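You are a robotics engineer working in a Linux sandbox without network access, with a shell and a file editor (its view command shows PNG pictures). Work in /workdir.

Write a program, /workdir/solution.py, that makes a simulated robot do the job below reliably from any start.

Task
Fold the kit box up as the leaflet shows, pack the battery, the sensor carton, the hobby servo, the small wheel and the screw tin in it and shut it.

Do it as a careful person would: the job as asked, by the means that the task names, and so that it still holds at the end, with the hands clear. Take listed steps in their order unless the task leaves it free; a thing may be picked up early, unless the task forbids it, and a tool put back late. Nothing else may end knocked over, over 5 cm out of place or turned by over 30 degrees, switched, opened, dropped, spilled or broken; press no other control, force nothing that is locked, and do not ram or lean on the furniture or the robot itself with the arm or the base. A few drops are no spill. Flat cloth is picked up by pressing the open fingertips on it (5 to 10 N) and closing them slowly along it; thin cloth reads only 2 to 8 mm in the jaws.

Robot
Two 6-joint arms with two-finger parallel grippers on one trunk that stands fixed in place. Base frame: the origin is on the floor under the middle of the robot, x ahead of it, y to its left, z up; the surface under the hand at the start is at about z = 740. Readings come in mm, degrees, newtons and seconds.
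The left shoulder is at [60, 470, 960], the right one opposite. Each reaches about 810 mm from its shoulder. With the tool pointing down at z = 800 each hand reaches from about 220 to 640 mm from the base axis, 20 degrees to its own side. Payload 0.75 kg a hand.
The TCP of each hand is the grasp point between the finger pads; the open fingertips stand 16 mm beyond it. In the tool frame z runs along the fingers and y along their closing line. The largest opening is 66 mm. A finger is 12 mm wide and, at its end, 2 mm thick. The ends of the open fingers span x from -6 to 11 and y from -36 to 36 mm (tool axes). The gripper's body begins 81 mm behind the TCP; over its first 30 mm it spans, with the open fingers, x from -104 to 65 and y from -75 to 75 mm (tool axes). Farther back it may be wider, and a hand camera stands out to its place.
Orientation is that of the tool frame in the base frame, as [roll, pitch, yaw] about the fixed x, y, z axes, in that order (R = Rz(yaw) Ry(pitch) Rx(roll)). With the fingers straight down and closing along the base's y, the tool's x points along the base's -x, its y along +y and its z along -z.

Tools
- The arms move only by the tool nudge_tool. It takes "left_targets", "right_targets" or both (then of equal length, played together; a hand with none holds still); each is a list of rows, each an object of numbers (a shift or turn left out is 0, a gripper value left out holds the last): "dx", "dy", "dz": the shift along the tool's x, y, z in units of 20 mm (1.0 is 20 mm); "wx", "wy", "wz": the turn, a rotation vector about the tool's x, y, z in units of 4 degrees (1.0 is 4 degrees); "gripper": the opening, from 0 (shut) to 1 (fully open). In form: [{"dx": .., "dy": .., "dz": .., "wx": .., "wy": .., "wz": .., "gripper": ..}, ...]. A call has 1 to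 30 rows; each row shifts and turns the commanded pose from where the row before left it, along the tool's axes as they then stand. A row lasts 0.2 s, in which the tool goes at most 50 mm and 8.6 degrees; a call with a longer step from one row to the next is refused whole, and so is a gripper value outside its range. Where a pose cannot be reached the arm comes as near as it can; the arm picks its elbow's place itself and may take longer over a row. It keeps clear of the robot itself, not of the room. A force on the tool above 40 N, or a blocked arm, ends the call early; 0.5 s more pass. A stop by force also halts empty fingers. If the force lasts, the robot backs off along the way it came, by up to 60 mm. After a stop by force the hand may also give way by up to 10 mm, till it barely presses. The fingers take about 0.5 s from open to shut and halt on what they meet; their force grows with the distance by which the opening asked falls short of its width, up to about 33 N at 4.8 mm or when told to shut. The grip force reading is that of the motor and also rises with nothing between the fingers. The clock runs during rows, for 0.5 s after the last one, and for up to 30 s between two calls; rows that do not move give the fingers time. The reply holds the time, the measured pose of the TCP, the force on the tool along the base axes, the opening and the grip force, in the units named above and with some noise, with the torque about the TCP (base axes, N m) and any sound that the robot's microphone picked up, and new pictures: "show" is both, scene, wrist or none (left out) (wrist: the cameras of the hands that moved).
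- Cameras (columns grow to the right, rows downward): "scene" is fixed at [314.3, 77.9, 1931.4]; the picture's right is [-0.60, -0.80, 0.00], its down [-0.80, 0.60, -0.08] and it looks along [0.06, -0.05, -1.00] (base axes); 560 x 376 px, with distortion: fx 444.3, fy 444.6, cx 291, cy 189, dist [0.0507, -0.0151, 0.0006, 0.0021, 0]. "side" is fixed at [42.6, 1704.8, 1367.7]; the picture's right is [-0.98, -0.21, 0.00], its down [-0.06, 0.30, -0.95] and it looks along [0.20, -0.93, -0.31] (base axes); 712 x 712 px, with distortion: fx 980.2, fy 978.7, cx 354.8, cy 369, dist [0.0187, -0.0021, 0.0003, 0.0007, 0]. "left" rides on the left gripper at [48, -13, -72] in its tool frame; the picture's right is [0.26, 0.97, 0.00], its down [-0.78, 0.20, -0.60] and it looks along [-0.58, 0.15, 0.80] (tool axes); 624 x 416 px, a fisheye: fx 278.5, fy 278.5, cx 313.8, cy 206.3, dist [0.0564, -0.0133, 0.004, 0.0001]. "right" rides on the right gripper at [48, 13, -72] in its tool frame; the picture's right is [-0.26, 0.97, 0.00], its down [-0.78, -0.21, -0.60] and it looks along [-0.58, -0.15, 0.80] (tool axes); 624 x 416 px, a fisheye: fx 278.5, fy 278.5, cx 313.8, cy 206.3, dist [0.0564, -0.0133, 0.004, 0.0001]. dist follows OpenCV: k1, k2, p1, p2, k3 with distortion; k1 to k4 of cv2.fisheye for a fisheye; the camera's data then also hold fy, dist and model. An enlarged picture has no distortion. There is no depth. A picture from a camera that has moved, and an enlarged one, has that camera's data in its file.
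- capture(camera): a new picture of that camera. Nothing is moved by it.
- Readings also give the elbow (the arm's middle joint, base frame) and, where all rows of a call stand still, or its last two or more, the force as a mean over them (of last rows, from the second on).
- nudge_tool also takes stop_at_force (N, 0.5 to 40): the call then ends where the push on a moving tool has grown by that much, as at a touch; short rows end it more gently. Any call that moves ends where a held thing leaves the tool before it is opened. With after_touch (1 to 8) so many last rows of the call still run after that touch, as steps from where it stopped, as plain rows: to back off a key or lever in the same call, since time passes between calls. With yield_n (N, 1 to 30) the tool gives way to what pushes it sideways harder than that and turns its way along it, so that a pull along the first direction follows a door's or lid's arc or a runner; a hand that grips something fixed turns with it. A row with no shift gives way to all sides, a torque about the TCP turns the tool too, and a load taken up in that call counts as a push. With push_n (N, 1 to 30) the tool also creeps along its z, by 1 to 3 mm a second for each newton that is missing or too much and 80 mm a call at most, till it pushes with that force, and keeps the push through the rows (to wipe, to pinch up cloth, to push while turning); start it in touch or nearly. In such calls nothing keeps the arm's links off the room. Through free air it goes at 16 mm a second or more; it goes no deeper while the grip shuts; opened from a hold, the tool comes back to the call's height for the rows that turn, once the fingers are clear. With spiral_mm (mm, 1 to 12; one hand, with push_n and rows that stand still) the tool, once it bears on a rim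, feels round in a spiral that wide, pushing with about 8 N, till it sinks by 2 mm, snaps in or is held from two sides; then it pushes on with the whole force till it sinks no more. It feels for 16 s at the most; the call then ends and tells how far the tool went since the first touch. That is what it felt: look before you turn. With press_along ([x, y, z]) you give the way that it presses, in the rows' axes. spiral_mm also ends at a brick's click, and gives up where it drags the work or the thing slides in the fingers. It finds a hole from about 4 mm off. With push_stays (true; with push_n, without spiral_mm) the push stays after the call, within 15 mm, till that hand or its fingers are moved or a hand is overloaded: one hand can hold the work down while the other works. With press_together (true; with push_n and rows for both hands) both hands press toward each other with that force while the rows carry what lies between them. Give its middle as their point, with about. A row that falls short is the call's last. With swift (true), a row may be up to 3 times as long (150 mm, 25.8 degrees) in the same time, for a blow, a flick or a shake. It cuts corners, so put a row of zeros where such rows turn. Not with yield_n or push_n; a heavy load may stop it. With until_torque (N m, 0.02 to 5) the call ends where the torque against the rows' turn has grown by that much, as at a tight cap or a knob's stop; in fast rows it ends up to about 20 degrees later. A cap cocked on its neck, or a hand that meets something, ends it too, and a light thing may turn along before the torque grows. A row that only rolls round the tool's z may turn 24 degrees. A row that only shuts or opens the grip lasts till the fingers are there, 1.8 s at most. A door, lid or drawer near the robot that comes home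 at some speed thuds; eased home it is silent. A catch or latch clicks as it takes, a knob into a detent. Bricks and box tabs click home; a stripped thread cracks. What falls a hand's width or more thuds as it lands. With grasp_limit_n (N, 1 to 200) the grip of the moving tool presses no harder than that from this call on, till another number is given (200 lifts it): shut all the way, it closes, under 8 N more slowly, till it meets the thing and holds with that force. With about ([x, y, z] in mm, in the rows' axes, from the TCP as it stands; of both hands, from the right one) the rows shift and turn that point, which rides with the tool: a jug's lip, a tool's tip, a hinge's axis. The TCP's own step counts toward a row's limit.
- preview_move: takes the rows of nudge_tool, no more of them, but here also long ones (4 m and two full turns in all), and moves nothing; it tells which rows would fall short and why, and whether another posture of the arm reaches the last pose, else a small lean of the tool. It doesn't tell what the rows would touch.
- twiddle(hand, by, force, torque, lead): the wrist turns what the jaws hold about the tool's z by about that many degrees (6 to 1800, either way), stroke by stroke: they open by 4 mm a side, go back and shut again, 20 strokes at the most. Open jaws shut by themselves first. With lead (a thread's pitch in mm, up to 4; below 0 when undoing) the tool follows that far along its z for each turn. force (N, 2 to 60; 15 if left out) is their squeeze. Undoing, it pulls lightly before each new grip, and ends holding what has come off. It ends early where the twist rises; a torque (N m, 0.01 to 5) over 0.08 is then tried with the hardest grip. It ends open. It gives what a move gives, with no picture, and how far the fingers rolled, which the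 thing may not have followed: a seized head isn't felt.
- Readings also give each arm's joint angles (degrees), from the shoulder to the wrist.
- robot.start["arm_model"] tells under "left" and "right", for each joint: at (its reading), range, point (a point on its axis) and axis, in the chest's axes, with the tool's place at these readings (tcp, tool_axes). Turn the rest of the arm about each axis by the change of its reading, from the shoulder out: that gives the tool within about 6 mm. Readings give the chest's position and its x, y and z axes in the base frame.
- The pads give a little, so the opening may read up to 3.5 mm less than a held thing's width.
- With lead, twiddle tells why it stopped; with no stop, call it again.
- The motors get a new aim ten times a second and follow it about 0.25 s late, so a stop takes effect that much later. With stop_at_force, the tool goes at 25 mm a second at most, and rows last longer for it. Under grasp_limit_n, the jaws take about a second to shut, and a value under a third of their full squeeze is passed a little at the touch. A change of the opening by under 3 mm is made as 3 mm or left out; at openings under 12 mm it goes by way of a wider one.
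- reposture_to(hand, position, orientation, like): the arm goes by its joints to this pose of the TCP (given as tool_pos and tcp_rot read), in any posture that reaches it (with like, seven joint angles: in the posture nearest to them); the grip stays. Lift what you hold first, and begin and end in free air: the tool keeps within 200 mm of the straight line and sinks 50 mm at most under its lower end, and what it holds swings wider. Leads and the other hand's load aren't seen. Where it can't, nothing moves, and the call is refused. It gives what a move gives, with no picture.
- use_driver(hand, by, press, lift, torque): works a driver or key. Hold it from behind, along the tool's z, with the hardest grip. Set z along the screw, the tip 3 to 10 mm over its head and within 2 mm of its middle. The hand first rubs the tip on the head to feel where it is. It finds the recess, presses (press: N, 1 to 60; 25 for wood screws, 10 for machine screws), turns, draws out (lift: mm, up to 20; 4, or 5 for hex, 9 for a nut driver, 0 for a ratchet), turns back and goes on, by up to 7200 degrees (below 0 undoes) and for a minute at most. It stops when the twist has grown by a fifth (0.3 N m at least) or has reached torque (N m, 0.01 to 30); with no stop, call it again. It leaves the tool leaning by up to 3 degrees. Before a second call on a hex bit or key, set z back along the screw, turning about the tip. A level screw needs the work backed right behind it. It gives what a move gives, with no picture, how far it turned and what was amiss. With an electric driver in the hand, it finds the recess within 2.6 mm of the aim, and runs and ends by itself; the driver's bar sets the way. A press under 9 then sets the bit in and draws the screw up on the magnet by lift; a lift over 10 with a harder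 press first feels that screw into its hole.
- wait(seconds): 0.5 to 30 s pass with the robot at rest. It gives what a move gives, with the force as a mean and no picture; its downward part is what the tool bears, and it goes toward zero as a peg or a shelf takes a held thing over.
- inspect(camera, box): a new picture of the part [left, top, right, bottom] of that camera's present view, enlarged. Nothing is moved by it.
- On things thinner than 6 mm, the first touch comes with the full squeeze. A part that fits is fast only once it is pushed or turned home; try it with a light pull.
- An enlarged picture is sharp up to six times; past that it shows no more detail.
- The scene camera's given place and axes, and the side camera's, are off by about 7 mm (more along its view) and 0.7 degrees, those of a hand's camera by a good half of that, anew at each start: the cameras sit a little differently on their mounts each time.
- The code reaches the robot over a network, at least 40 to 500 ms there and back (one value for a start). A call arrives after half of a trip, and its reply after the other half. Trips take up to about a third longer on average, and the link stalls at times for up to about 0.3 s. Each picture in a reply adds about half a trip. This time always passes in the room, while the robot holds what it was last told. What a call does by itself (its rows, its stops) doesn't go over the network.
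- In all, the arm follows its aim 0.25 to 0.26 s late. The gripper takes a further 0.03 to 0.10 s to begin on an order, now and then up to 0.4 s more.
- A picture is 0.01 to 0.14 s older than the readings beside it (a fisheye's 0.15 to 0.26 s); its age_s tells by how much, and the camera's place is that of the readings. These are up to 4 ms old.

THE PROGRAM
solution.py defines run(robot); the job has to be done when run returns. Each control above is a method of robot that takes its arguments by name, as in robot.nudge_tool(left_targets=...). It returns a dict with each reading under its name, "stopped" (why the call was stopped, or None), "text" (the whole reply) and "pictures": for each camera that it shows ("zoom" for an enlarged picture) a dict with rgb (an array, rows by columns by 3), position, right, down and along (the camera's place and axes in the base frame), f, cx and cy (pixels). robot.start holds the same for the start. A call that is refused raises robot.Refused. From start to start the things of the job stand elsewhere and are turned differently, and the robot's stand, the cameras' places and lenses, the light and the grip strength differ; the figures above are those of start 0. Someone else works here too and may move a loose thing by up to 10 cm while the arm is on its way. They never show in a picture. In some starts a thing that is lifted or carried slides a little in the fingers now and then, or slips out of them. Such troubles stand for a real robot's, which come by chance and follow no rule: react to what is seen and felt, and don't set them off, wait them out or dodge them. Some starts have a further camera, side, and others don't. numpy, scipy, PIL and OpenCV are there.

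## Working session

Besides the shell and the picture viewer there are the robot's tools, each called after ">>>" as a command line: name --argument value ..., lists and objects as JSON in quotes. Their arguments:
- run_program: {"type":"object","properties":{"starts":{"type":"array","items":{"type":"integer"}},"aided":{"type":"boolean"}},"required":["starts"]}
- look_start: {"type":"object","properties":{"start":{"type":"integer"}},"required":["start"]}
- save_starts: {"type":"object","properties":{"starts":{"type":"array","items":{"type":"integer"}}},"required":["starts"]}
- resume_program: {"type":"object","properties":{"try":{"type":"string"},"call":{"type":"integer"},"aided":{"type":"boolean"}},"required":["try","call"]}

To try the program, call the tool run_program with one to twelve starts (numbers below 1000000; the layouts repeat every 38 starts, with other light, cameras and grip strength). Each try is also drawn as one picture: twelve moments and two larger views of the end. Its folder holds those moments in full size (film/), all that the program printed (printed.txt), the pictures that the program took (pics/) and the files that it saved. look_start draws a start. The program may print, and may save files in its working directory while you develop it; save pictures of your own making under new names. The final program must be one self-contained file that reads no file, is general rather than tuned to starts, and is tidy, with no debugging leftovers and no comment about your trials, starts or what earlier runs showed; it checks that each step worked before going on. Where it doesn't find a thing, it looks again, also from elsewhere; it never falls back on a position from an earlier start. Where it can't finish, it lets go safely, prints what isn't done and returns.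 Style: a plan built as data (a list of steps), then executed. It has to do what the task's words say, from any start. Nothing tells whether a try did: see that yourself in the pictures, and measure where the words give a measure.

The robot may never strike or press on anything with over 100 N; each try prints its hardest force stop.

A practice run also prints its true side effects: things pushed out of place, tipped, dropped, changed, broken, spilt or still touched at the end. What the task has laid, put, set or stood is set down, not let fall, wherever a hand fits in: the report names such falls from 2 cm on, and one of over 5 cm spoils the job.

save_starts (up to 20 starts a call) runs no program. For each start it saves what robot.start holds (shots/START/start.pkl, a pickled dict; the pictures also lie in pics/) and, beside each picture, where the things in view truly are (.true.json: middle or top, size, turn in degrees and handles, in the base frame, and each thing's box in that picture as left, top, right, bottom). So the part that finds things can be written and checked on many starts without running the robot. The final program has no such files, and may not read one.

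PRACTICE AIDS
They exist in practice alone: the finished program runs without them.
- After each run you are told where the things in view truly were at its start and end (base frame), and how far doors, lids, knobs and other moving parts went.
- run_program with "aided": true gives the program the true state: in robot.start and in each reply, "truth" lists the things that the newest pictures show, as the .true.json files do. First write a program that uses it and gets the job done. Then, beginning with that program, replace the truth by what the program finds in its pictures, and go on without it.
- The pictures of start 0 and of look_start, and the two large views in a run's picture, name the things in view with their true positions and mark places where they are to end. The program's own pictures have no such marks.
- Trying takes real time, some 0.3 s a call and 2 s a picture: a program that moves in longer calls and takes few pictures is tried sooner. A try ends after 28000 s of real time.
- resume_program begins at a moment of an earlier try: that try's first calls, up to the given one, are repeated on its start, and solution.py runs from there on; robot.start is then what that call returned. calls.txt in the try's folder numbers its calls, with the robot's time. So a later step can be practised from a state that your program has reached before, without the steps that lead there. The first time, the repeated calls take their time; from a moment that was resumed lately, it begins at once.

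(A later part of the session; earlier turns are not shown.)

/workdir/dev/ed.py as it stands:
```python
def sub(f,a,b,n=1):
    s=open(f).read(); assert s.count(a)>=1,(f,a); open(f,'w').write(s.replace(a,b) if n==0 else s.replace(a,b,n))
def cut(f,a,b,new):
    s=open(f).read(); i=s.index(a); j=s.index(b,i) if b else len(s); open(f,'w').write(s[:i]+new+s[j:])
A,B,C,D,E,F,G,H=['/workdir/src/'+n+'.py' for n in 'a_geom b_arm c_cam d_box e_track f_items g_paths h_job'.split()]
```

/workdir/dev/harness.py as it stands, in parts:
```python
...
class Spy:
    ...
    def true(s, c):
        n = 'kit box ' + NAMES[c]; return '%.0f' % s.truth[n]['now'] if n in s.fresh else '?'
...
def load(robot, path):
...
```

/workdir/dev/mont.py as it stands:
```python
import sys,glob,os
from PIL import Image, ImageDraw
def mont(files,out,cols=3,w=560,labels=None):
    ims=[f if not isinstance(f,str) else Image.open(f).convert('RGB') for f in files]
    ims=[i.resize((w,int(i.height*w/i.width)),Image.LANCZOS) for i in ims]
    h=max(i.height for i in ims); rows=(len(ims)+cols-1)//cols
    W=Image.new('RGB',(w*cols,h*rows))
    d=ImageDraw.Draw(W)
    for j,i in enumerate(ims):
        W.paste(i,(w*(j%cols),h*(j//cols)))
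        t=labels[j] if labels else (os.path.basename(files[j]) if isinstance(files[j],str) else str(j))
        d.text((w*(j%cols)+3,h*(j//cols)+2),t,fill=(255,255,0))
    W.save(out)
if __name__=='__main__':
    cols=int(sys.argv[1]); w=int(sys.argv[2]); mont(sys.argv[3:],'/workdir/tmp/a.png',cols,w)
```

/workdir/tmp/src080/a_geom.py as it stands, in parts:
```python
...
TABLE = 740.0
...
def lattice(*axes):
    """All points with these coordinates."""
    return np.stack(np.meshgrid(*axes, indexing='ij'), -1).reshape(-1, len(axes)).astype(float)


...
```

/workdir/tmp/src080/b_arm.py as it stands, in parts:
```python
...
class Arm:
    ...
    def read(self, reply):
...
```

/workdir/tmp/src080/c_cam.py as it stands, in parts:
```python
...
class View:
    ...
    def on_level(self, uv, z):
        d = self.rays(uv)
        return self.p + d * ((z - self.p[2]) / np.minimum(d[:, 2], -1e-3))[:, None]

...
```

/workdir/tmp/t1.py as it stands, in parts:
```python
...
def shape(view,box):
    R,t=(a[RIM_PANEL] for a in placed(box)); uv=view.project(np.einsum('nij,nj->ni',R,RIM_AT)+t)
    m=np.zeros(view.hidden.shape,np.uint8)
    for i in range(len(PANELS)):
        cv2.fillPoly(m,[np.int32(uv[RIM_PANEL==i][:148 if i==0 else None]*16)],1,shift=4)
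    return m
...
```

```bash
cd /workdir && cat src/b_arm.py
```

```text
# ---------------------------------------------------------------- the arms

JOINTS = [0, 1, 3, 4, 5, 6]
TIP = vec(3.3, 0, 16.5)                        # middle of the shut fingertips, tool axes
OPENING = 66.0
LINK_KG = vec(.8, .35, .4, .12, .65)
SAG = vec(0, .155, .125, .5, .3, 0)            # degrees that a joint gives per N m of weight
BAND = vec(.08, .08, .25, .14, .2, .14)        # degrees that a joint trails its aim ...
BAND_LOAD = vec(0, .09, .055, 0, 0, 0)         # ... and more per N m that it bears
GIVE = vec(.78, .18, .23, .65, .3, 3.)         # degrees per N m of push
WRIST = vec(3.4, 0, 216.2)                     # from the wrist to the fingertips, tool axes
STRETCH = 592.0                                # the wrist's farthest easy distance from the shoulder
FINGER = np.vstack([lattice(np.linspace(-5 - .35 * h, 5 + .3 * h, 2 + h // 14), np.linspace(0, 3 + .42 * h, 2 + h // 30), (-h,))
                    for h in (0, 15, 32, 50)])
PALM = np.vstack([lattice((-38, 28), range(-75, 76, 25), (-88, -120)), lattice((62,), (-26, 26), (-84, -114)),
                  lattice((-118, -90, -62), (-22, 22), (-108, -132, -156)),
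                  lattice((-42, 30), (-30, 30), (-160, -200, -240))])
BERTH = 15.0                                   # what a hand keeps from the furniture where it has a choice


def solid(corners):
    """The planes of the faces of the convex body between some corners and the table."""
    return ConvexHull(np.vstack([corners, corners * (1, 1, 0) + Z * (TABLE - 50)])).equations


def gap(solids, P):
    """About how far points lie outside some solids."""
    return np.min([np.full(P.shape[:-1], 1e3)] + [(P @ faces[:, :3].T + faces[:, 3]).max(-1) for faces in solids], 0)


def room(solids, p, R, opening):
    """How far a hand keeps from some solids."""
    finger = FINGER + Y * opening / 2
    return gap(solids, p + np.vstack([PALM, finger, finger * (1, -1, 1)]) @ R.T).min()


# the part of the robot's trunk that a hand may come near
BODY = solid(np.vstack([lattice((-300, x), (-700, 700), (z,)) for x, z in ((175, 836), (135, 935))]))


class Way:
    """A point of a path: fingertip place, tool axes, opening (mm) and push (N)."""

    def __init__(self, p, R, grip=None, push=(0, 0, 0), step=None, dwell=0):
        self.p, self.R, self.grip, self.push = np.array(p, float), R, grip, np.array(push, float)
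        self.step, self.dwell = step, dwell


class Arm:
    """Kinematics of one arm, as the motors read it and as calibrated against the blank."""

    def __init__(self, name, start):
        self.name = name
        self.side = 1 if name == 'left' else -1
        model = start['arm_model'][name]
        chest, axes = np.array(start['chest position']), np.array(start['chest axes']).T
        self.home = np.array(model['at'])[JOINTS]
        self.limits = np.array(model['range'])[JOINTS]
        self.points = np.array(model['point'])[JOINTS] @ axes.T + chest
        self.axes = unit(np.array(model['axis'])[JOINTS] @ axes.T)
        self.tool = axes @ nearest_rotation(np.array(model['tool_axes']).T)
        self.tip0 = axes @ model['tcp'] + chest + self.tool @ TIP
        self.forget()
        self.read(start)
        self.aimed = self.q + self.lead(self.q, np.zeros(6))
        self.trend = np.zeros(6)
        self.push = np.zeros(3)
        self.grip = self.width
        self.goal = self.pose()
        self.furniture = [BODY]

    def forget(self):
        """Drops the calibration."""
        self.offset, self.droop, self.shift = np.zeros(6), np.zeros(6), np.zeros(3)
        self.mount, self.nudge = np.zeros(6), np.zeros(3)

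    def chain(self, q):
        """Fingertip, tool axes, and a point and the direction of each joint's axis."""
        R, t, P, A = np.eye(3), np.zeros(3), np.empty((6, 3)), np.empty((6, 3))
        for i in range(6):
            P[i], A[i] = R @ self.points[i] + t, R @ self.axes[i]
            D = rot(A[i] * (q[i] - self.home[i]))
            R, t = D @ R, D @ (t - P[i]) + P[i]
        return R @ self.tip0 + t, R @ self.tool, P, A

    def weight(self, q):
        """Torque of the arm's own weight on each joint, N m."""
        p, R, P, A = self.chain(q)
        mids = np.vstack([(P[1:5] + P[2:6]) / 2, p + R @ vec(-18, 0, -116)])
        borne = np.triu(np.ones((6, 5)), -1) * LINK_KG * 9.81e-3
        arm = (borne[:, :, None] * (mids[None] - P[:, None])).sum(1)
        return A[:, 1] * arm[:, 0] - A[:, 0] * arm[:, 1]

    def fk(self, q, true=True):
        if not true:
            return self.chain(q)[:2]
        p, R = self.chain(q + self.offset + self.droop * self.weight(q))[:2]
        return p + self.shift + self.nudge, R

    def ik(self, p, R, q, true=True):
        """Joint angles for a pose, found from q on; None if it is out of reach."""
        q = np.array(q, float)
        for _ in range(25):
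            p0, R0 = self.fk(q, true)
            miss = np.r_[p - p0, np.radians(rotvec(R @ R0.T)) * 200]
            if np.abs(miss).max() < .03:
                return q
            tip, _, P, A = self.chain(q)
            J = np.r_[np.cross(A, tip - P).T, A.T * 200]
            step = np.degrees(J.T @ np.linalg.solve(J @ J.T + np.eye(6), miss))
            q += step * min(1, 25 / np.abs(step).max())
        return None

    def lead(self, q, trend, push=np.zeros(3)):
        """How far the aim must lie beyond q to make up for weight, friction and a push."""
        load = self.weight(q)
        tip, _, P, A = self.chain(q)
        torque = np.cross(A, tip - P) @ push / 1000
        return -SAG * load + (BAND + BAND_LOAD * np.abs(load)) * trend + GIVE * torque

    def read(self, reply):
        R = Rotation.from_euler('xyz', reply[self.name + '_tcp_rot'], degrees=True).as_matrix()
        self.reading = np.array(reply[self.name + '_tool_pos'], float), R
        q = np.array(reply[self.name + '_joint angles'])[JOINTS]
        fine = self.ik(self.reading[0] + R @ TIP, R, q, true=False)
        self.q = fine if fine is not None and np.abs(fine - q).max() < 1.5 else q
        self.width = reply[self.name + '_gripper_width']
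        self.force = np.array(reply.get(self.name + '_mean force', reply[self.name + '_force']), float)

    def pose(self):
        return self.fk(self.q)

    def tip(self):
        return self.pose()[0]

    def stations(self, ways, step, berth=-3.):
        """Cuts a path into rows: joint angles, opening and push for each."""
        (p0, R0), q, grip, push = self.pose(), self.q, self.grip, self.push
        out, berth = [], min(berth, room(self.furniture, p0, R0, OPENING) - 3)
        for way in ways:
            turn = rotvec(way.R @ R0.T)
            stride = way.step or step
            n = int(np.ceil(max(np.linalg.norm(way.p - p0) / stride,
                                np.linalg.norm(turn) / min(6.5, stride * .6), 1e-3)))
            grip = grip if way.grip is None else way.grip
            for t in np.arange(1, n + 1) / n:
                p, R = p0 + t * (way.p - p0), rot(turn * t) @ R0
                if room(self.furniture, p, R, grip) < berth:
                    raise Failed('the %s hand has no room on its way to %s' % (self.name, np.round(way.p)))
                nxt = self.ik(p, R, q)
                if nxt is None or not self.allowed(nxt) or np.abs(nxt - q).max() > 30:
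                    raise Failed('the %s arm cannot reach %s' % (self.name, np.round(way.p)))
                q = nxt
                out.append((q, grip, push + t * (way.push - push)))
            out += [out[-1]] * way.dwell
            p0, R0, push = way.p, way.R, way.push
        return out

    def fits(self, ways, berth=-3.):
        try:
            return bool(self.stations(ways, 25, berth))
        except Failed:
            return False

    def easy(self, p, R):
        """Whether a pose is well within reach."""
        wrist = p - R @ WRIST - self.points[1]
        far = np.linalg.norm(wrist)
        return far < STRETCH and np.degrees(np.arccos(wrist[2] / far) - np.arccos(far / 606)) < 75

    def eased(self, way):
        """The way itself, or with the hand leaning: toward the shoulder if it is far, off the trunk if it is near."""
        axis = Y if way.p[0] < 330 and self.easy(way.p, way.R) else np.cross(Z, self.inward(way.p))
        for angle in range(0, 50, 3):
            R = rot(axis * angle) @ way.R
            if self.easy(way.p, R) and room([BODY], way.p, R, way.grip or 0) > 12:
                break
        return Way(way.p, R, way.grip, way.push, way.step, way.dwell)

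    def inward(self, p):
        """The level direction from a place to the shoulder."""
        return unit(vec(*self.points[1, :2] - p[:2], 0))

    def span(self, p):
        return np.linalg.norm(p[..., :2] - self.points[1, :2], axis=-1)

    def heading(self, p, R):
        """The compass angle of the hand's camera, counted on from the shoulder's side as the wrist turns."""
        inward = np.degrees(np.arctan2(*(p - self.points[1])[1::-1])) + 180
        return inward + wrap(np.degrees(np.arctan2(R[1, 0], R[0, 0])) - inward)

    def route(self, way, height):
        """Ways up, across at a height above the table and down to a way, as the wrist and the furniture allow."""
        p, R = self.pose()
        top = max(TABLE + height, min(p[2], way.p[2]))
        up = [Way(p + Z, R, step=.5)] if self.push.any() else []
        up += [self.eased(Way(vec(*p[:2], top), R))] if p[2] < top - 8 else []
        down = [self.eased(Way(vec(*way.p[:2], top), way.R, way.grip))] if way.p[2] < top - 8 else []
        ends, middle = [vec(min(x, 400), y, top) for x, y, _ in (p, way.p)], vec(*(p + way.p)[:2] / 2, top)
        turning, back = (self.eased(Way(a, aim(-Z, self.points[1] - a))) for a in (middle, np.mean(ends, 0)))
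        leave, enter = self.eased(Way(ends[0], R)), self.eased(Way(ends[1], way.R, way.grip))
        for berth in (min(BERTH, room(self.furniture, way.p, way.R, OPENING) - 3), -3):
            for via in ([], [turning], [leave, enter], [leave, back, enter]):
                if self.fits(up + via + down + [way], berth):
                    return up + via + down + [way]
        return up + down + [way]

    def allowed(self, q):
        return bool(np.all(q > self.limits[:, 0] + 3) and np.all(q < self.limits[:, 1] - 3))

    def row_to(self, aimed, grip):
        """The row that takes the commanded pose to these joint angles, or as far as a row goes."""
        (p0, R0), (p1, R1) = self.fk(self.aimed, False), self.fk(aimed, False)
        shift, turn = R0.T @ (p1 - R1 @ TIP - p0 + R0 @ TIP), rotvec(R0.T @ R1)
        over = max(np.linalg.norm(shift) / 49, np.linalg.norm(turn) / 8.4)
        if over > 1:
            return self.row_to(self.aimed + (aimed - self.aimed) * .95 / over, grip)
        self.aimed, self.grip = aimed, grip
        values = np.r_[shift / 20, turn / 4, np.clip(grip / OPENING, 0, 1)]
        return dict(zip(('dx', 'dy', 'dz', 'wx', 'wy', 'wz', 'gripper'), map(float, values)))


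class Hands:
    """Moves the two arms along paths of their true fingertips."""

    def __init__(self, robot):
        self.robot = robot
        self.left, self.right = Arm('left', robot.start), Arm('right', robot.start)
        self.arms = self.left, self.right
        self.reply, self.clicks = robot.start, 0

    def call(self, tool, **args):
        reply = getattr(self.robot, tool)(**args)
        if 'left_tool_pos' in reply:
            self.reply = reply
            self.clicks += str(reply.get('heard')).count('click')
            for arm in self.arms:
                arm.read(reply)
        return reply

    def play(self, tracks, laden=False, **options):
        """Plays lists of stations. Card that slips from the fingers ends a call, but not the path."""
        n, first = max(map(len, tracks.values())), 0
        while first < n:
            rows = {}
            for arm, track in tracks.items():
                rows[arm.name + '_targets'], last = [], arm.q if not first else track[min(first, len(track)) - 1][0]
                for i in range(first, min(n, first + 30)):
                    q, grip, arm.push = track[min(i, len(track) - 1)]
                    arm.trend, last = np.clip(arm.trend + (q - last) / .1, -1, 1), q
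                    rows[arm.name + '_targets'].append(arm.row_to(q + arm.lead(q, arm.trend, arm.push), grip))
            extra = {k: v for k, v in options.items() if k != 'show' or first + 30 >= n}
            reply = self.call('nudge_tool', **rows, **extra)
            stop = reply['stopped'] or any('out of reach' in key for key in reply) and 'a hand fell short of its way'
            if stop:
                for arm in tracks:
                    arm.trend, arm.push = np.zeros(6), np.zeros(3)
                    arm.aimed = arm.q + arm.lead(arm.q, arm.trend)
                slip = re.search(r'row (\d+).*left the tool', stop)
                if laden or not slip:
                    raise Failed(stop)
            first += max(1, int(slip[1]) - 1) if stop else 30

    def move(self, paths, step=35, brace=None, **options):
        """paths: for each arm a Way or a list of them; step: mm a row; brace: a hand that pushes against them."""
        paths = {arm: ways if isinstance(ways, list) else [ways] for arm, ways in paths.items()}
        tracks = {arm: arm.stations(ways, step) for arm, ways in paths.items()}
        if brace:
            track, = tracks.values()
            tracks[brace] = [(brace.q, brace.grip, vec(*-.6 * push[:2], brace.push[2])) for _, _, push in track]
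        for arm, ways in paths.items():
            arm.goal = ways[-1].p, ways[-1].R
        self.play(tracks, **options)

    def swing(self, arm, p, R, like):
        """Goes by the joints to a pose in the posture near 'like'; the commanded pose is then exactly known."""
        q = arm.ik(p, R, like)
        if q is None or not arm.allowed(q):
            raise Failed('the %s arm cannot reach %s' % (arm.name, np.round(p)))
        arm.trend, arm.push = np.sign(q - arm.q), np.zeros(3)
        aimed = q + arm.lead(q, arm.trend)
        tip, axes = arm.fk(aimed, False)
        self.call('reposture_to', hand=arm.name, position=list(map(float, tip - axes @ TIP)),
                  orientation=list(map(float, Rotation.from_matrix(axes).as_euler('xyz', degrees=True))),
                  like=list(map(float, np.insert(aimed, 2, 0))))
        arm.aimed, arm.goal = aimed, (np.array(p, float), R)
```

```bash
cd /workdir && python3 dev/mont.py 2 700 runs/083_start77/o312.jpg runs/083_start77/o313.jpg runs/083_start34/o263.jpg runs/083_start34/o264.jpg runs/083_start77/o310.jpg runs/083_start77/o311.jpg
```

```text
(no output)
```

View /workdir/tmp/a.png

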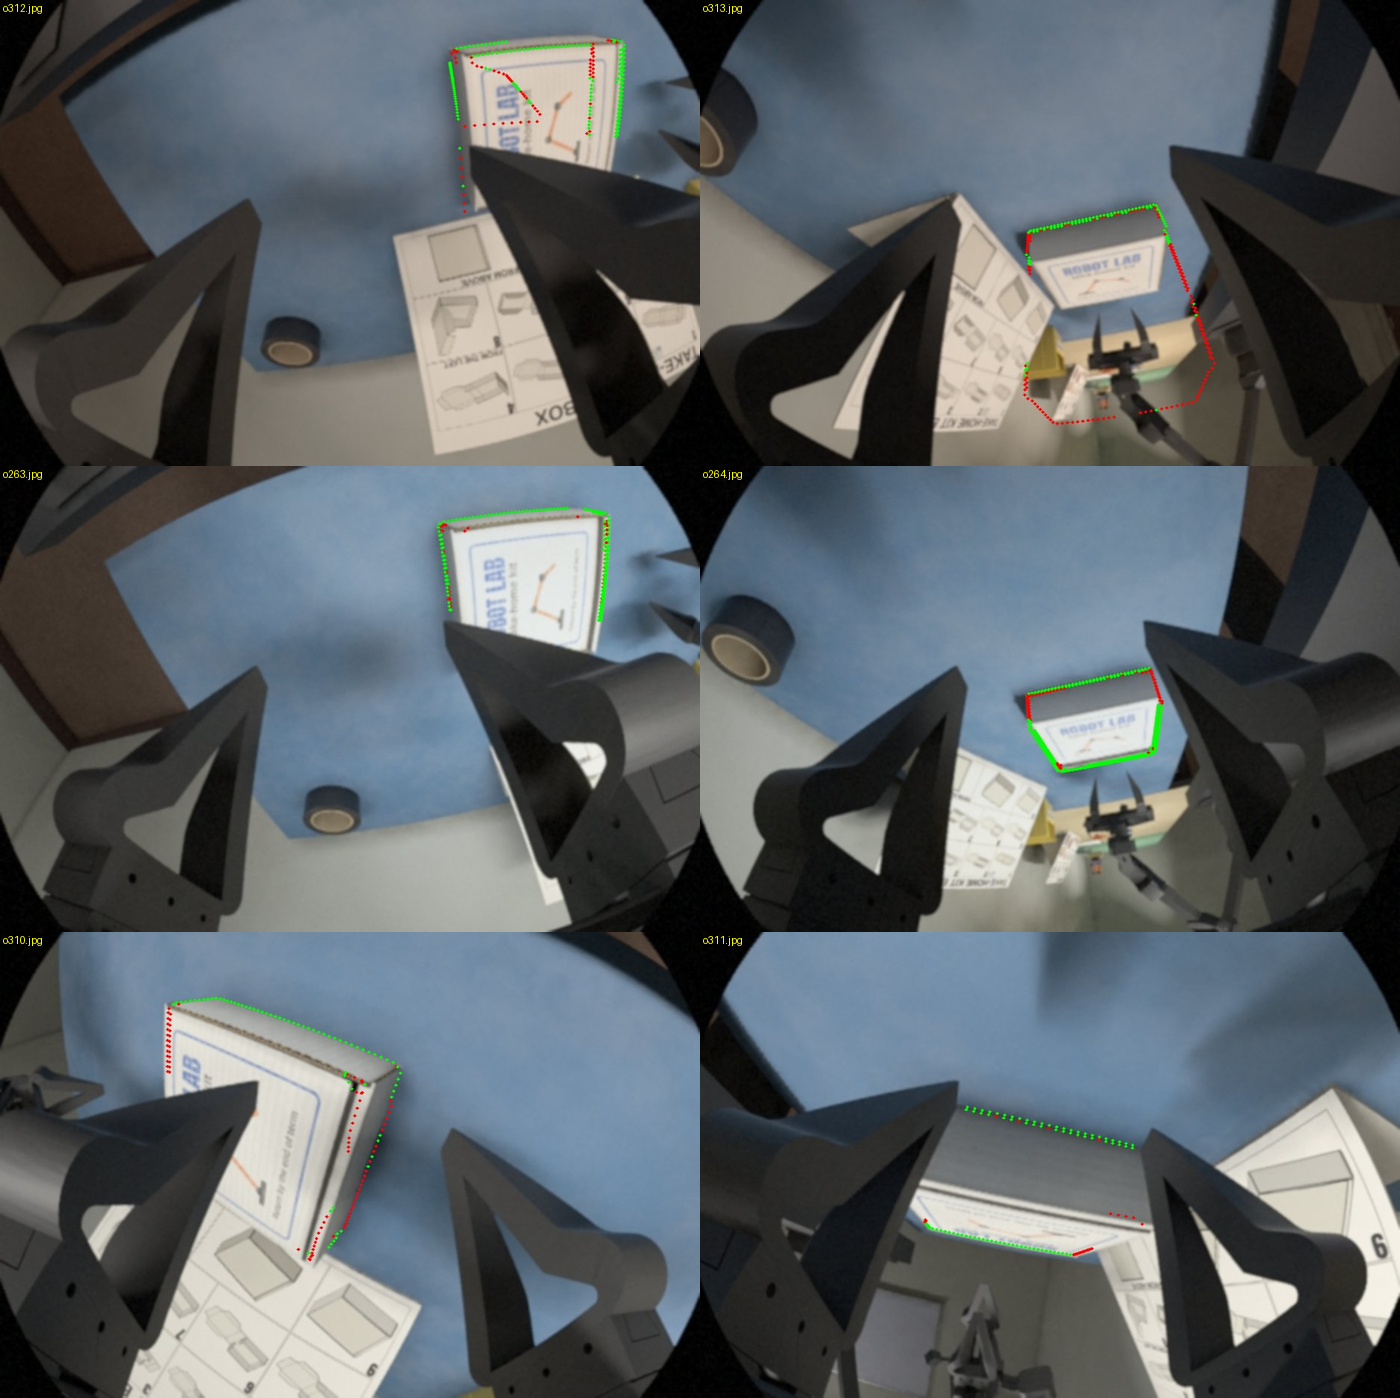

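```bash
cd /workdir && sed -n 1,110p src/c_cam.py; cat dev/regress.py; cat dev/vlib.py
```

```text
# ---------------------------------------------------------------- pictures

class View:
    """One picture with its lens and its place; p and R may be replaced by better values."""

    def __init__(self, pic):
        self.p = np.array(pic['position'], float)
        self.R = nearest_rotation(np.column_stack([pic['right'], pic['down'], pic['along']]))
        self.f, self.c = vec(pic['f'], pic.get('fy', pic['f'])), vec(pic['cx'], pic['cy'])
        self.model, self.k = pic.get('model'), pic.get('dist')
        self.rgb = cv2.GaussianBlur(pic['rgb'].astype(np.float32), (0, 0), .7)
        self.size = vec(*pic['rgb'].shape[1::-1])
        red, blue = self.rgb[..., 0], self.rgb[..., 2]
        self.red, self.blueness = red.copy(), (blue - red) / (blue + red + 20)
        dark = (self.rgb.max(2) < .18 * np.percentile(red, 97)) & (blue < 1.25 * red + 4)
        dark = cv2.morphologyEx(dark.astype(np.float32), cv2.MORPH_OPEN, np.ones((9, 9)))
        self.hidden = cv2.dilate(dark, np.ones((11, 11)))
        self.void = self.board = self.bare = None
        self.arm = None
        self.table_hue, self.table_level = self.table_colour()

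    def table_colour(self):
        """Hue and brightness of the blue table, as logarithms."""
        xs, ys = np.meshgrid(np.arange(250, 700, 12.), np.arange(-560, 560, 12.))
        P = np.c_[xs.ravel(), ys.ravel(), np.full(xs.size, TABLE)]
        uv = self.project(P)
        log = np.log(self.sample(self.rgb, uv)[self.inside(uv) & (unit(P - self.p) @ self.R[:, 2] > .3)] + 6)
        if len(log) < 20:
            return vec(-.23, .27), 4.
        blue = log[:, 2] - log[:, 0]
        log = log[blue >= np.percentile(blue, 92) - .2]
        return np.median(log[:, ::2] - log[:, 1:2], 0), np.median(log[:, 1])

    def lens(self, Q):
        """Pixels of points given in the camera's axes."""
        k = self.k
        if self.model == 'fisheye':
            r = np.hypot(Q[..., 0], Q[..., 1]) + 1e-9
            t = np.arctan2(r, Q[..., 2])
            m = Q[..., :2] * (t * np.polyval([k[3], k[2], k[1], k[0], 1], t * t) / r)[..., None]
        else:
            m = Q[..., :2] / np.maximum(Q[..., 2:], 1e-6)
            if self.model:
                x, y = m[..., 0], m[..., 1]
                r2 = np.minimum(x * x + y * y, 2)
                g = np.polyval([k[4], k[1], k[0], 1], r2)
                m = np.stack([x * g + 2 * k[2] * x * y + k[3] * (r2 + 2 * x * x),
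                              y * g + 2 * k[3] * x * y + k[2] * (r2 + 2 * y * y)], -1)
        return m * self.f + self.c

    def project(self, P):
        return self.lens((P - self.p) @ self.R)

    def rays(self, uv):
        uv = np.array(uv, float).reshape(-1, 2)
        m = (uv - self.c) / self.f
        if self.model == 'fisheye':
            d, k = np.linalg.norm(m, axis=1) + 1e-9, self.k
            t = d
            for _ in range(8):
                t = d / np.polyval([k[3], k[2], k[1], k[0], 1], t * t)
            return np.c_[m * (np.sin(t) / d)[:, None], np.cos(t)] @ self.R.T
        Q = np.c_[m, np.ones(len(m))]
        for _ in range(6):
            Q[:, :2] += (uv - self.lens(Q)) / self.f
        return unit(Q) @ self.R.T

    def on_level(self, uv, z):
        d = self.rays(uv)
        return self.p + d * ((z - self.p[2]) / np.minimum(d[:, 2], -1e-3))[:, None]

    def inside(self, uv, rim=3):
        return np.all((uv > rim) & (uv < self.size - 1 - rim), axis=-1)

    def sample(self, image, uv):
        flat = uv.reshape(len(uv), -1, 2).astype(np.float32)
        out = cv2.remap(image, flat[..., 0], flat[..., 1], cv2.INTER_LINEAR, borderValue=0)
        return out.reshape(uv.shape[:-1] + image.shape[2:])

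    def ride_on(self, arm, edge=-np.inf, stand=None):
        """Notes the arm's state and the camera's given place in the tool's axes; edge: the x of the table's edge."""
        tcp, R = arm.reading
        self.arm, self.q, self.width = arm, arm.q.copy(), arm.width
        self.seat = R.T @ (self.p - tcp) - TIP, R.T @ self.R
        self.place()
        self.note_ground(edge, stand)
        return self

    def note_ground(self, edge, stand):
        """Where the room beyond the table's edge, the white leaflet or the bare table lies behind the card."""
        columns, rows = (np.arange(3.5, n, 8) for n in self.size)
        beyond = self.on_level(lattice(columns, rows), TABLE)[:, 0] < edge
        self.void = cv2.resize(np.float32(beyond).reshape(len(columns), -1).T, self.hidden.shape[::-1])
        self.hidden *= self.void < .1
        self.hide_fingers()
        self.board = np.zeros_like(self.void)
        if stand is not None:
            rim = np.vstack([np.linspace(stand[i], stand[j], 20) for i, j in ((0, 1), (1, 3), (3, 2), (2, 0))])
            rim = rim[unit(rim - self.p) @ self.R[:, 2] > -.5]
            if len(rim) > 2:
                cv2.fillPoly(self.board, [np.int32(self.project(rim))], 1)
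        blue = self.blueness / (self.table_hue[1] - self.table_hue[0])
        self.bare = np.float32(np.clip(10 * blue - 1.8, self.board - 1, 1) * (1 - self.hidden) * (1 - self.void))

    def hide_fingers(self):
        p, R = self.in_tool(self.arm.mount)
        for side in (1, -1):
            rings = [[(x, side * (self.width / 2 + y), -h) for x in (-7 - .35 * h, 7 + .3 * h) for y in (-1, 4 + .42 * h)]
                     for h in (-2, 15, 30, 42, 52, 60, 68)]
# usage: regress.py 'RUNS*' ...   (env SRC, OFF, ALL)
exec(open('/workdir/dev/vlib.py').read())
from multiprocessing import Pool
_track=track
def track(*a):
    global CNT; CNT+=1; return _track(*a)
def short(name): return name if isinstance(name, str) else ('R' if name[1] > 0 else 'L') + ''.join(w[0] for w in name[0].split())
def folds_of(cs):
    c=cs[0]
    if c=='front': return [{'front': a, 'top': .2 * b + b * b / 800, 'inner': .8 * b - b * b / 800} for a in (0, *range(10, 92, 5)) for b in (*range(0, 40, 4), *range(40, 181, 10))]
    if c=='lid': return [{c:a} for a in np.arange(56, 93, 1.5)]
    if c=='back': return [{'back': a, 'lid': b} for a in range(0, 91, 5) for b in range(0, 91, 5) if b < 1.2 * a + 10]+[{'back': a * 2 / 3, 'lid': a / 3} for a in np.arange(1.5, 20, 1.5)]
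    if 'ear' in c[0]: return [{c:a} for a in np.arange(-72,116,5.)]
    return [{c:a} for a in np.arange(0,125,4.)]
def one(job, keep=False):
    global CNT; CNT=0
    run,ns,at,scanned,cs=job; L=[load(run,n) for n in ns]; box,_,T,true=L[-1]; views=[l[1] for l in L]; true={k:v for l in L for k,v in l[3].items()}
    if os.environ.get('OFF'):
        rng=np.random.default_rng(ns[0]); a=rng.uniform(0,6.28); r=float(os.environ['OFF']); box.at=box.at+(r*np.cos(a),r*np.sin(a),rng.normal()*r/8)
    t0=time.time(); b,share,score=locate(box,views,cs,folds_of(cs) if scanned else None)
    t=T['kit box']; err=np.r_[b.at[:2]-t['centre'][:2],wrap(b.at[2]-t['yaw'])]
    r=(run,ns,share,CNT//(1+scanned),score,scanned,[(short(c),b.fold[c],true.get(c,np.nan)) for c in cs],err,time.time()-t0)
    return (r,b,views) if keep else r
def show(r): print(r[0],r[1],'%.2f/%d s%.0f'%r[2:5],' '.join('%s=%.0f(%.0f)'%c for c in r[6]),r[7],'%.1fs'%r[8])
if __name__=='__main__':
    if ':' in sys.argv[1]:
        ims=[];labels=[]
        for a in sys.argv[1:]:
            run,n=a.split(':'); job,=[(run,*l) for l in looks(run) if int(n) in l[0]]; r,b,views=one(job,True); show(r)
            ims+=[overlay(v,b) for v in views]; labels+=[a]*len(views)
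        mont(ims,'/workdir/tmp/a.png',3 if len(ims)>4 else 2,630 if len(ims)>4 else 800,labels); sys.exit()
    jobs=[(run,*l) for run in runs(*sys.argv[1:]) for l in looks(run) if os.path.exists(f'/workdir/runs/{run}/v{l[0][0]:03d}.pkl')]
    if os.environ.get('ONLY'): jobs=[j for j in jobs if j[4] and re.match(os.environ['ONLY'],short(j[4][0]))]
    t=time.time()
    with Pool(2) as p: R=p.map(one,jobs,4)
    e=np.array([c[1]-c[2] for r in R if r[5] for c in r[6][:1]]); e=np.abs(e[~np.isnan(e)])
    print(len(R),'looks %.0f s; mean share %.3f'%(time.time()-t,np.mean([r[2] for r in R])),'share<.65:',sum(r[2]<.65 for r in R),'angle err median %.1f, >4: %d, >7: %d of %d'%(np.median(e),(e>4).sum(),(e>7).sum(),len(e)))
    if os.environ.get('OFF'):
        ok=np.array([np.abs(r[7][:2]).max()<9 and abs(r[7][2])<2.5 for r in R]); s=np.array([r[2] for r in R])
        print('right',np.histogram(s[ok],np.arange(.2,1.15,.1))[0],'wrong',np.histogram(s[~ok],np.arange(.2,1.15,.1))[0],sum(s<.2))
        R=[r for r,o,x in zip(R,ok,s) if not o and x>.65]
    for r in R:
        if os.environ.get('ALL') or any(abs(c[1]-c[2])>6 for c in r[6]) or r[2]<.56 or r[5] and r[4]<8 or np.abs(r[7][:2]).max()>10: show(r)
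# offline helpers: saved views with the truth
import sys, pickle, glob, json, os, time, re, numpy as np, cv2
sys.path.insert(0,'/workdir/dev')
for f in sorted(glob.glob(os.environ.get('SRC','/workdir/src')+'/[a-f]_*.py')): exec(open(f).read())
np.set_printoptions(precision=1, suppress=True, linewidth=200)
from PIL import Image
from mont import mont
NAMES = {'front': 'front wall', 'top': 'wall top', 'inner': 'inner wall', 'back': 'back wall', 'lid': 'lid', 'flap': 'lid flap'}
for _s, _w in ((1, 'right'), (-1, 'left')):
    NAMES.update({('side', _s): _w + ' side', ('front ear', _s): _w + ' front ear', ('back ear', _s): _w + ' back ear', ('wing', _s): _w + ' lid wing'})
def name(c):
    if c[0] in 'RL': return ({'s':'side','fe':'front ear','be':'back ear','w':'wing'}[c[1:]], 1 if c[0]=='R' else -1)
    return c
class A: mount=np.zeros(6)
EDGE={3:275,8:275,16:275,19:275,22:275,26:275,29:285,35:275,27:340}
import functools
@functools.cache
def jobdict(run): return pickle.load(open(max(glob.glob(f'/workdir/runs/{run}/ck_*.pkl'),key=os.path.getmtime),'rb'))[3]
def load(run,n):
    b, views, _, T, fresh = pickle.load(open(f'/workdir/runs/{run}/v{n:03d}.pkl','rb'))
    box=Box(0,0,0); box.__dict__.update(b[1]); d,rgb=views[0]; d=d[1]; rgb=cv2.imdecode(rgb,1)
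    pic=dict(position=d['p'],right=d['R'][:,0],down=d['R'][:,1],along=d['R'][:,2],f=d['f'][0],fy=d['f'][1],cx=d['c'][0],cy=d['c'][1],model=d['model'],dist=d['k'],rgb=rgb)
    v=View(pic); v.rgb=rgb.astype(np.float32); v.red=v.rgb[...,0].copy(); v.arm=A; v.seat=d['seat']; v.width=d['width']
    J=jobdict(run); v.note_ground(J['edge'],J['stand'])
    v.place=lambda v=v,p=v.p,R=v.R: v.__dict__.update(p=p,R=R)
    true={c:T['kit box '+n]['now'] for c,n in NAMES.items() if 'kit box '+n in fresh}
    return box,v,T,true
def looks(run):
    for l in open(f'/workdir/runs/{run}/out.txt'):
        m=re.match(r'([\d,]+)  look . \[(.*?)\].*share \S+ (s-?\d+)?(.*?)\|',l)
        if m: yield [int(n) for n in m[1].split(',')],np.array(m[2].split(),float),bool(m[3]),[name(c) for c in re.findall(r'(\w+)=-?\d+\(',m[4])]
def runs(*pats): return sorted(os.path.basename(d) for p in pats for d in glob.glob('/workdir/runs/'+p) if os.path.exists(d+'/out.txt'))
def overlay(view,box,k=1.5):
    im=cv2.resize((255*(view.rgb/255)**.7).astype('u1'),None,fx=k,fy=k); rims=visible_rims(view,box)
    if rims:
        good,e=colour_edges(view,*rims[2:5],2.5)
        for p,q,g in zip(rims[2],e,good): cv2.circle(im,tuple(int(c) for c in np.round((p*k+(k-1)/2)*4)),7,(0,255,0) if g and np.linalg.norm(p-q)<2 else (255,0,0),-1,cv2.LINE_AA,2)
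    return Image.fromarray(im)
```

```bash
cd /workdir && grep -n "^TOP" src/*.py; grep -n "bare" src/*.py | cut -c1-170; python3 - <<'E'
import json,glob
for f in sorted(glob.glob('/workdir/shots/*/pics/*scene.true.json'))[:3]:
    d=json.load(open(f)); print(f); 
    for t in (d if isinstance(d,list) else d['things']): print('  ',t['name'],t.get('centre'),t.get('size'))
    break
E
export OMP_NUM_THREADS=1; ONLY=back timeout 550 python3 dev/regress.py '083_*' '080_*' | cut -c1-150
```

```text
src/f_items.py:5:TOP = ((-150, -700), (900, 750))               # corners of the region in which things are looked for
src/c_cam.py:19:        self.void = self.board = self.bare = None
src/c_cam.py:91:        """Where the room beyond the table's edge, the white leaflet or the bare table lies behind the card."""
src/c_cam.py:104:        self.bare = np.float32(np.clip(10 * blue - 1.8, self.board - 1, 1) * (1 - self.hidden) * (1 - self.void))
src/e_track.py:95:    met &= (blue == 0) | (view.sample(view.bare, at + blue[:, None] * n) > -.3)
src/e_track.py:100:    """How many more pixels of card than of bare table lie within the box's shape."""
src/e_track.py:106:        total -= cv2.sumElems(view.bare * shape)[0]
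src/h_job.py:262:        bare = cv2.erode(np.uint8(self.seen['table']), np.ones((2 * int((item.radius + 10) / 10) + 1,) * 2, np.uint8))
src/h_job.py:263:        places = np.argwhere(bare) * 10. + TOP[0]
/workdir/shots/0/pics/000_scene.true.json
   kit box [410.0, 48.0, 741.0] [183.0, 193.0, 3.0]
   battery [540.0, 304.0, 749.0] [70.0, 37.0, 19.0]
   kit box inside None [156.0, 156.0]
   sensor carton [483.0, 406.0, 750.0] [60.0, 44.0, 21.0]
   hobby servo [301.0, 436.0, 750.0] [54.0, 44.0, 20.0]
   small wheel [341.0, -412.0, 750.0] [54.0, 54.0, 20.0]
   screw tin [435.0, -381.0, 750.0] [48.0, 48.0, 20.0]
   kit box right back ear [289.0, -72.0, 741.0] None
   kit box back wall [407.0, -76.0, 741.0] None
   kit box right lid wing [296.0, -194.0, 741.0] None
   kit box lid [404.0, -194.0, 741.0] None
   kit box right side [292.0, 51.0, 741.0] None
   kit box wall top [414.0, 201.0, 741.0] None
   kit box front wall [413.0, 171.0, 741.0] None
   kit box inner wall [415.0, 230.0, 741.0] None
   kit box right front ear [295.0, 173.0, 741.0] None
105 looks 109 s; mean share 0.698 share<.65: 28 angle err median 16.0, >4: 3, >7: 3 of 3
080_start11 [311, 312, 313] 0.60/9 s356 back=101(nan) lid=79(94) [-0.9 -5.6 -0.9] 7.3s
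080_start17 [274, 275, 276] 0.40/9 s192 back=82(nan) lid=60(nan) [ 2.4  3.  -0.3] 7.2s
080_start17 [297, 298, 299] 0.47/9 s138 back=101(nan) lid=27(62) [ 2.6  8.2 -0.3] 7.1s
080_start19 [263, 264] 0.68/1 s158 back=100(nan) lid=80(94) [ 2.3 -0.6 -0. ] 0.6s
080_start21 [258, 259] 0.68/1 s194 back=102(nan) lid=78(94) [ 2.5 -2.7  0.3] 0.5s
080_start22 [254, 255] 0.69/1 s202 back=100(nan) lid=79(94) [-0.3  0.4  0.5] 0.5s
080_start23 [312, 313] 0.73/1 s220 back=100(nan) lid=79(94) [ 2.7 -2.4 -0. ] 0.5s
080_start24 [249, 250] 0.55/9 s114 back=43(nan) lid=30(nan) [ 1.9 -6.5 -0.9] 5.0s
080_start24 [266, 267] 0.73/1 s193 back=102(nan) lid=77(94) [ 0.4 -5.7 -0.2] 0.5s
080_start26 [295, 296] 0.58/9 s174 back=100(nan) lid=79(94) [-3.7  0.3  0.5] 4.9s
080_start28 [281, 282] 0.75/1 s186 back=100(nan) lid=79(94) [ 4.9 -0.4 -0.7] 0.6s
080_start30 [282, 283] 0.64/9 s193 back=102(nan) lid=78(94) [-6.5 -2.3 -0.7] 4.9s
080_start31 [285, 286] 0.70/1 s209 back=101(nan) lid=79(94) [3.1 0.3 0.8] 0.5s
083_start112 [262, 263] 0.70/1 s153 back=101(nan) lid=79(94) [ 3.9 -0.1 -0.1] 0.5s
083_start34 [263, 264] 0.70/1 s173 back=102(nan) lid=77(94) [ 1.6 -0.3 -0.2] 0.6s
083_start35 [284, 285] 0.67/1 s205 back=101(nan) lid=78(94) [ 3.9 -2.9 -0.7] 0.6s
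083_start37 [311, 312] 0.76/1 s16 back=86(nan) lid=9(94) [-1.4 -3.2 -0.4] 0.6s
083_start76 [247, 248, 249] 0.59/9 s237 back=46(nan) lid=26(nan) [  0.7 -11.4  -0.8] 7.5s
083_start76 [264, 265] 0.74/1 s216 back=101(nan) lid=79(94) [ 0.9 -9.7 -0.6] 0.6s
083_start77 [312, 313] 0.73/1 s61 back=71(nan) lid=4(91) [-2.1  0.  -0.3] 0.5s
083_start77 [319, 320] 0.72/1 s48 back=71(88) lid=5(91) [-2.2  3.4 -0.4] 0.5s
083_start77 [346, 347, 348] 0.35/9 s45 back=75(88) lid=18(91) [-3.2  1.3  0.2] 7.1s
083_start77 [353, 354, 355] 0.51/9 s92 back=72(88) lid=3(91) [-2.1  1.9 -0.3] 7.2s
083_start79 [278, 279] 0.67/1 s208 back=101(nan) lid=78(94) [-1.9 -4.6 -0.4] 0.5s
083_start81 [250, 251, 252] 0.68/1 s-4 back=87(nan) lid=8(92) [-1.  -3.8 -0.1] 0.8s
083_start81 [260, 261, 262] 0.67/1 s-37 back=93(nan) lid=-8(92) [-0.4 -5.3 -0.5] 0.8s
083_start81 [269, 270, 271] 0.67/1 s-34 back=74(nan) lid=10(92) [ 1.6 -4.2 -0.4] 0.8s
083_start81 [278, 279, 280] 0.65/1 s-45 back=66(nan) lid=21(92) [ 1.4 -3.5 -0.2] 0.8s
083_start82 [313, 314] 0.71/1 s208 back=101(nan) lid=79(93) [6.4 1.1 0.7] 0.5s
083_start84 [264, 265] 0.67/1 s230 back=100(nan) lid=79(93) [-2.7  2.1  0.2] 0.5s
083_start92 [316, 317] 0.66/1 s200 back=101(nan) lid=78(94) [-3.1 -1.  -0.6] 0.5s
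083_start93 [269, 270] 0.64/9 s202 back=102(nan) lid=78(94) [ 1.9  1.  -0.4] 4.8s
```

```bash
cd /workdir && python3 dev/mont.py 3 560 runs/083_start77/s0*.jpg runs/083_start92/s00*.jpg runs/083_start34/s00*.jpg runs/083_start35/s00*.jpg; ls runs/083_start77/s*.jpg
```

```text
runs/083_start77/s003.jpg
runs/083_start77/s260.jpg
runs/083_start77/s318.jpg
runs/083_start77/s345.jpg
runs/083_start77/s352.jpg
```

View /workdir/tmp/a.png

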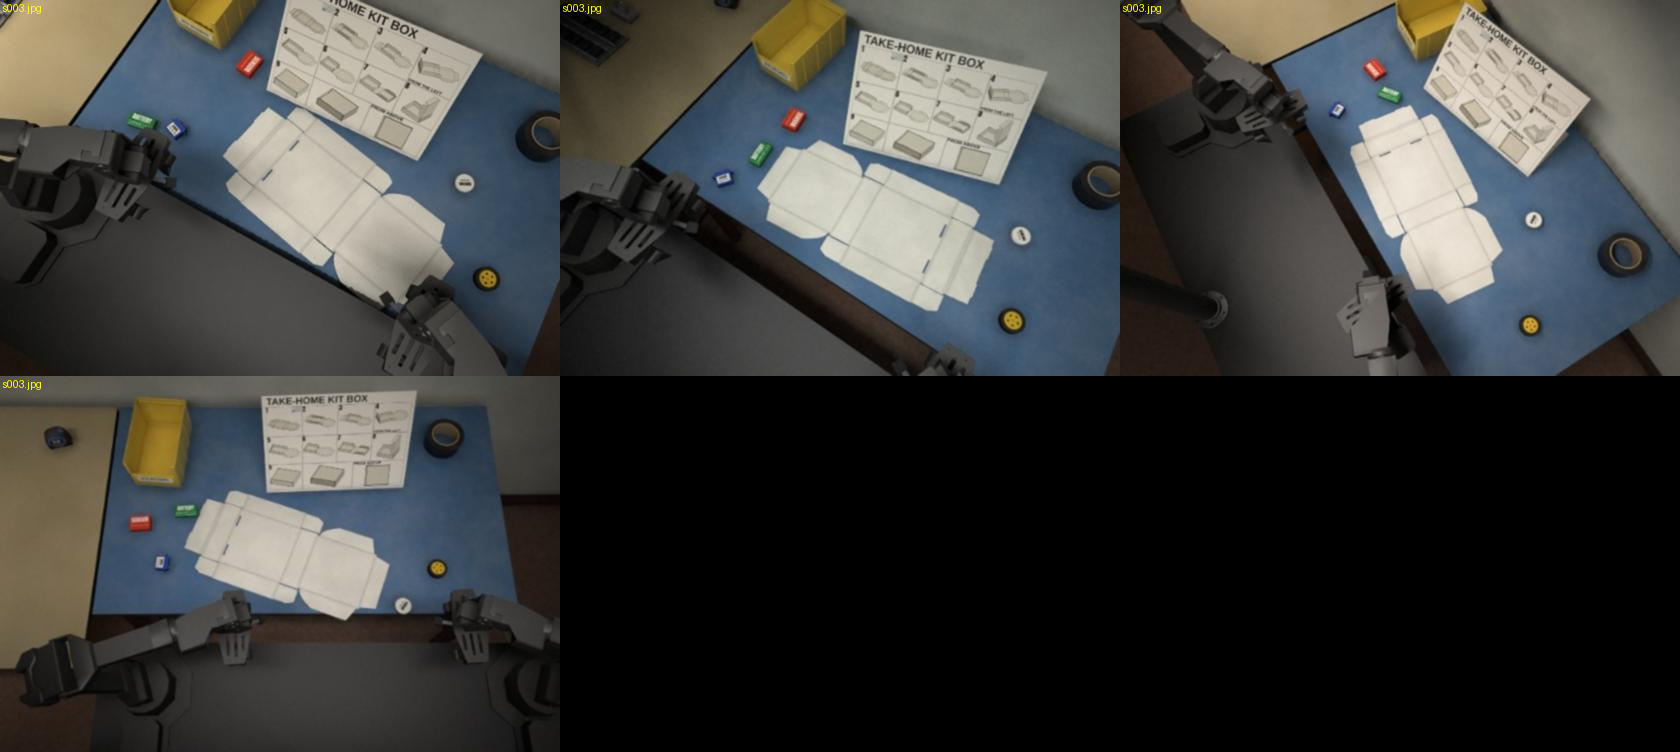

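```bash
cd /workdir && cp -r src tmp/src083 && python3 - <<'E'
exec(open('/workdir/dev/ed.py').read())
sub(C,'''        beyond = self.on_level(lattice(columns, rows), TABLE)[:, 0] < edge
        self.void = cv2.resize(np.float32(beyond).reshape(len(columns), -1).T, self.hidden.shape[::-1])
''','''        x, y, _ = self.on_level(lattice(columns, rows), TABLE).T
        self.void, on_table = (cv2.resize(np.float32(where).reshape(len(columns), -1).T, self.hidden.shape[::-1])
                               for where in (x < edge, (x > edge) & (x < 850) & (np.abs(y) < 560)))
''')
sub(C,"(1 - self.hidden) * (1 - self.void))","(1 - self.hidden) * on_table)")
E
export OMP_NUM_THREADS=1; ONLY=back timeout 550 python3 dev/regress.py '083_*' '080_*' | cut -c1-150
```

```text
105 looks 109 s; mean share 0.706 share<.65: 27 angle err median 8.8, >4: 3, >7: 2 of 3
080_start11 [311, 312, 313] 0.60/9 s356 back=101(nan) lid=79(94) [-0.9 -5.6 -0.9] 7.1s
080_start17 [274, 275, 276] 0.53/9 s270 back=102(nan) lid=28(nan) [ 3.2  3.  -1.2] 7.0s
080_start17 [297, 298, 299] 0.48/9 s68 back=91(nan) lid=50(62) [14.3 73.7  1.1] 6.8s
080_start19 [263, 264] 0.68/1 s158 back=100(nan) lid=80(94) [ 2.3 -0.6 -0. ] 0.5s
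080_start21 [258, 259] 0.68/1 s194 back=102(nan) lid=78(94) [ 2.5 -2.7  0.3] 0.5s
080_start22 [254, 255] 0.69/1 s202 back=100(nan) lid=79(94) [-0.3  0.4  0.5] 0.5s
080_start23 [312, 313] 0.73/1 s220 back=100(nan) lid=79(94) [ 2.7 -2.4 -0. ] 0.6s
080_start24 [249, 250] 0.51/9 s140 back=47(nan) lid=25(nan) [ 2.4 -7.2 -1.3] 5.0s
080_start24 [266, 267] 0.73/1 s193 back=102(nan) lid=77(94) [ 0.4 -5.7 -0.2] 0.5s
080_start26 [295, 296] 0.58/9 s174 back=100(nan) lid=79(94) [-3.7  0.3  0.5] 4.9s
080_start28 [281, 282] 0.75/1 s186 back=100(nan) lid=79(94) [ 4.9 -0.4 -0.7] 0.5s
080_start30 [282, 283] 0.64/9 s193 back=102(nan) lid=78(94) [-6.5 -2.3 -0.7] 4.9s
080_start31 [285, 286] 0.70/1 s209 back=101(nan) lid=79(94) [3.1 0.3 0.8] 0.6s
080_start33 [277, 278] 0.71/1 s210 back=101(nan) lid=78(94) [ 7.3 -3.  -0.9] 0.5s
083_start112 [262, 263] 0.70/1 s153 back=101(nan) lid=79(94) [ 3.9 -0.1 -0.1] 0.6s
083_start34 [263, 264] 0.70/1 s173 back=102(nan) lid=77(94) [ 1.6 -0.3 -0.2] 0.6s
083_start35 [284, 285] 0.67/1 s205 back=101(nan) lid=78(94) [ 3.9 -2.9 -0.7] 0.6s
083_start37 [311, 312] 0.76/1 s186 back=106(nan) lid=74(94) [-1.1 -3.5 -0.6] 0.6s
083_start76 [247, 248, 249] 0.59/9 s324 back=46(nan) lid=26(nan) [  0.7 -11.4  -0.8] 7.5s
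083_start76 [264, 265] 0.74/1 s216 back=101(nan) lid=79(94) [ 0.9 -9.7 -0.6] 0.6s
083_start77 [312, 313] 0.73/1 s224 back=95(nan) lid=83(91) [-2.1 -2.7 -0.7] 0.6s
083_start77 [319, 320] 0.72/1 s216 back=95(88) lid=83(91) [-2.8  0.  -0.4] 0.6s
083_start77 [346, 347, 348] 0.65/9 s374 back=78(88) lid=99(91) [-3.2  0.4  0.2] 7.4s
083_start77 [353, 354, 355] 0.66/1 s378 back=79(88) lid=98(91) [-2.5  0.1  0. ] 0.8s
083_start79 [278, 279] 0.67/1 s208 back=101(nan) lid=78(94) [-1.9 -4.6 -0.4] 0.6s
083_start82 [313, 314] 0.71/1 s208 back=101(nan) lid=79(93) [6.4 1.1 0.7] 0.6s
083_start84 [264, 265] 0.67/1 s230 back=100(nan) lid=79(93) [-2.7  2.1  0.2] 0.6s
083_start92 [316, 317] 0.66/1 s200 back=101(nan) lid=78(94) [-3.1 -1.  -0.6] 0.6s
083_start93 [269, 270] 0.64/9 s202 back=102(nan) lid=78(94) [ 1.9  1.  -0.4] 5.4s
```

```bash
cd /workdir && export OMP_NUM_THREADS=1; python3 dev/regress.py 080_start17:274 080_start17:297 083_start76:247
```

```text
080_start17 [274, 275, 276] 0.53/9 s270 back=102(nan) lid=28(nan) [ 3.2  3.  -1.2] 8.0s
080_start17 [297, 298, 299] 0.48/9 s68 back=91(nan) lid=50(62) [14.3 73.7  1.1] 7.9s
083_start76 [247, 248, 249] 0.59/9 s324 back=46(nan) lid=26(nan) [  0.7 -11.4  -0.8] 8.1s
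```

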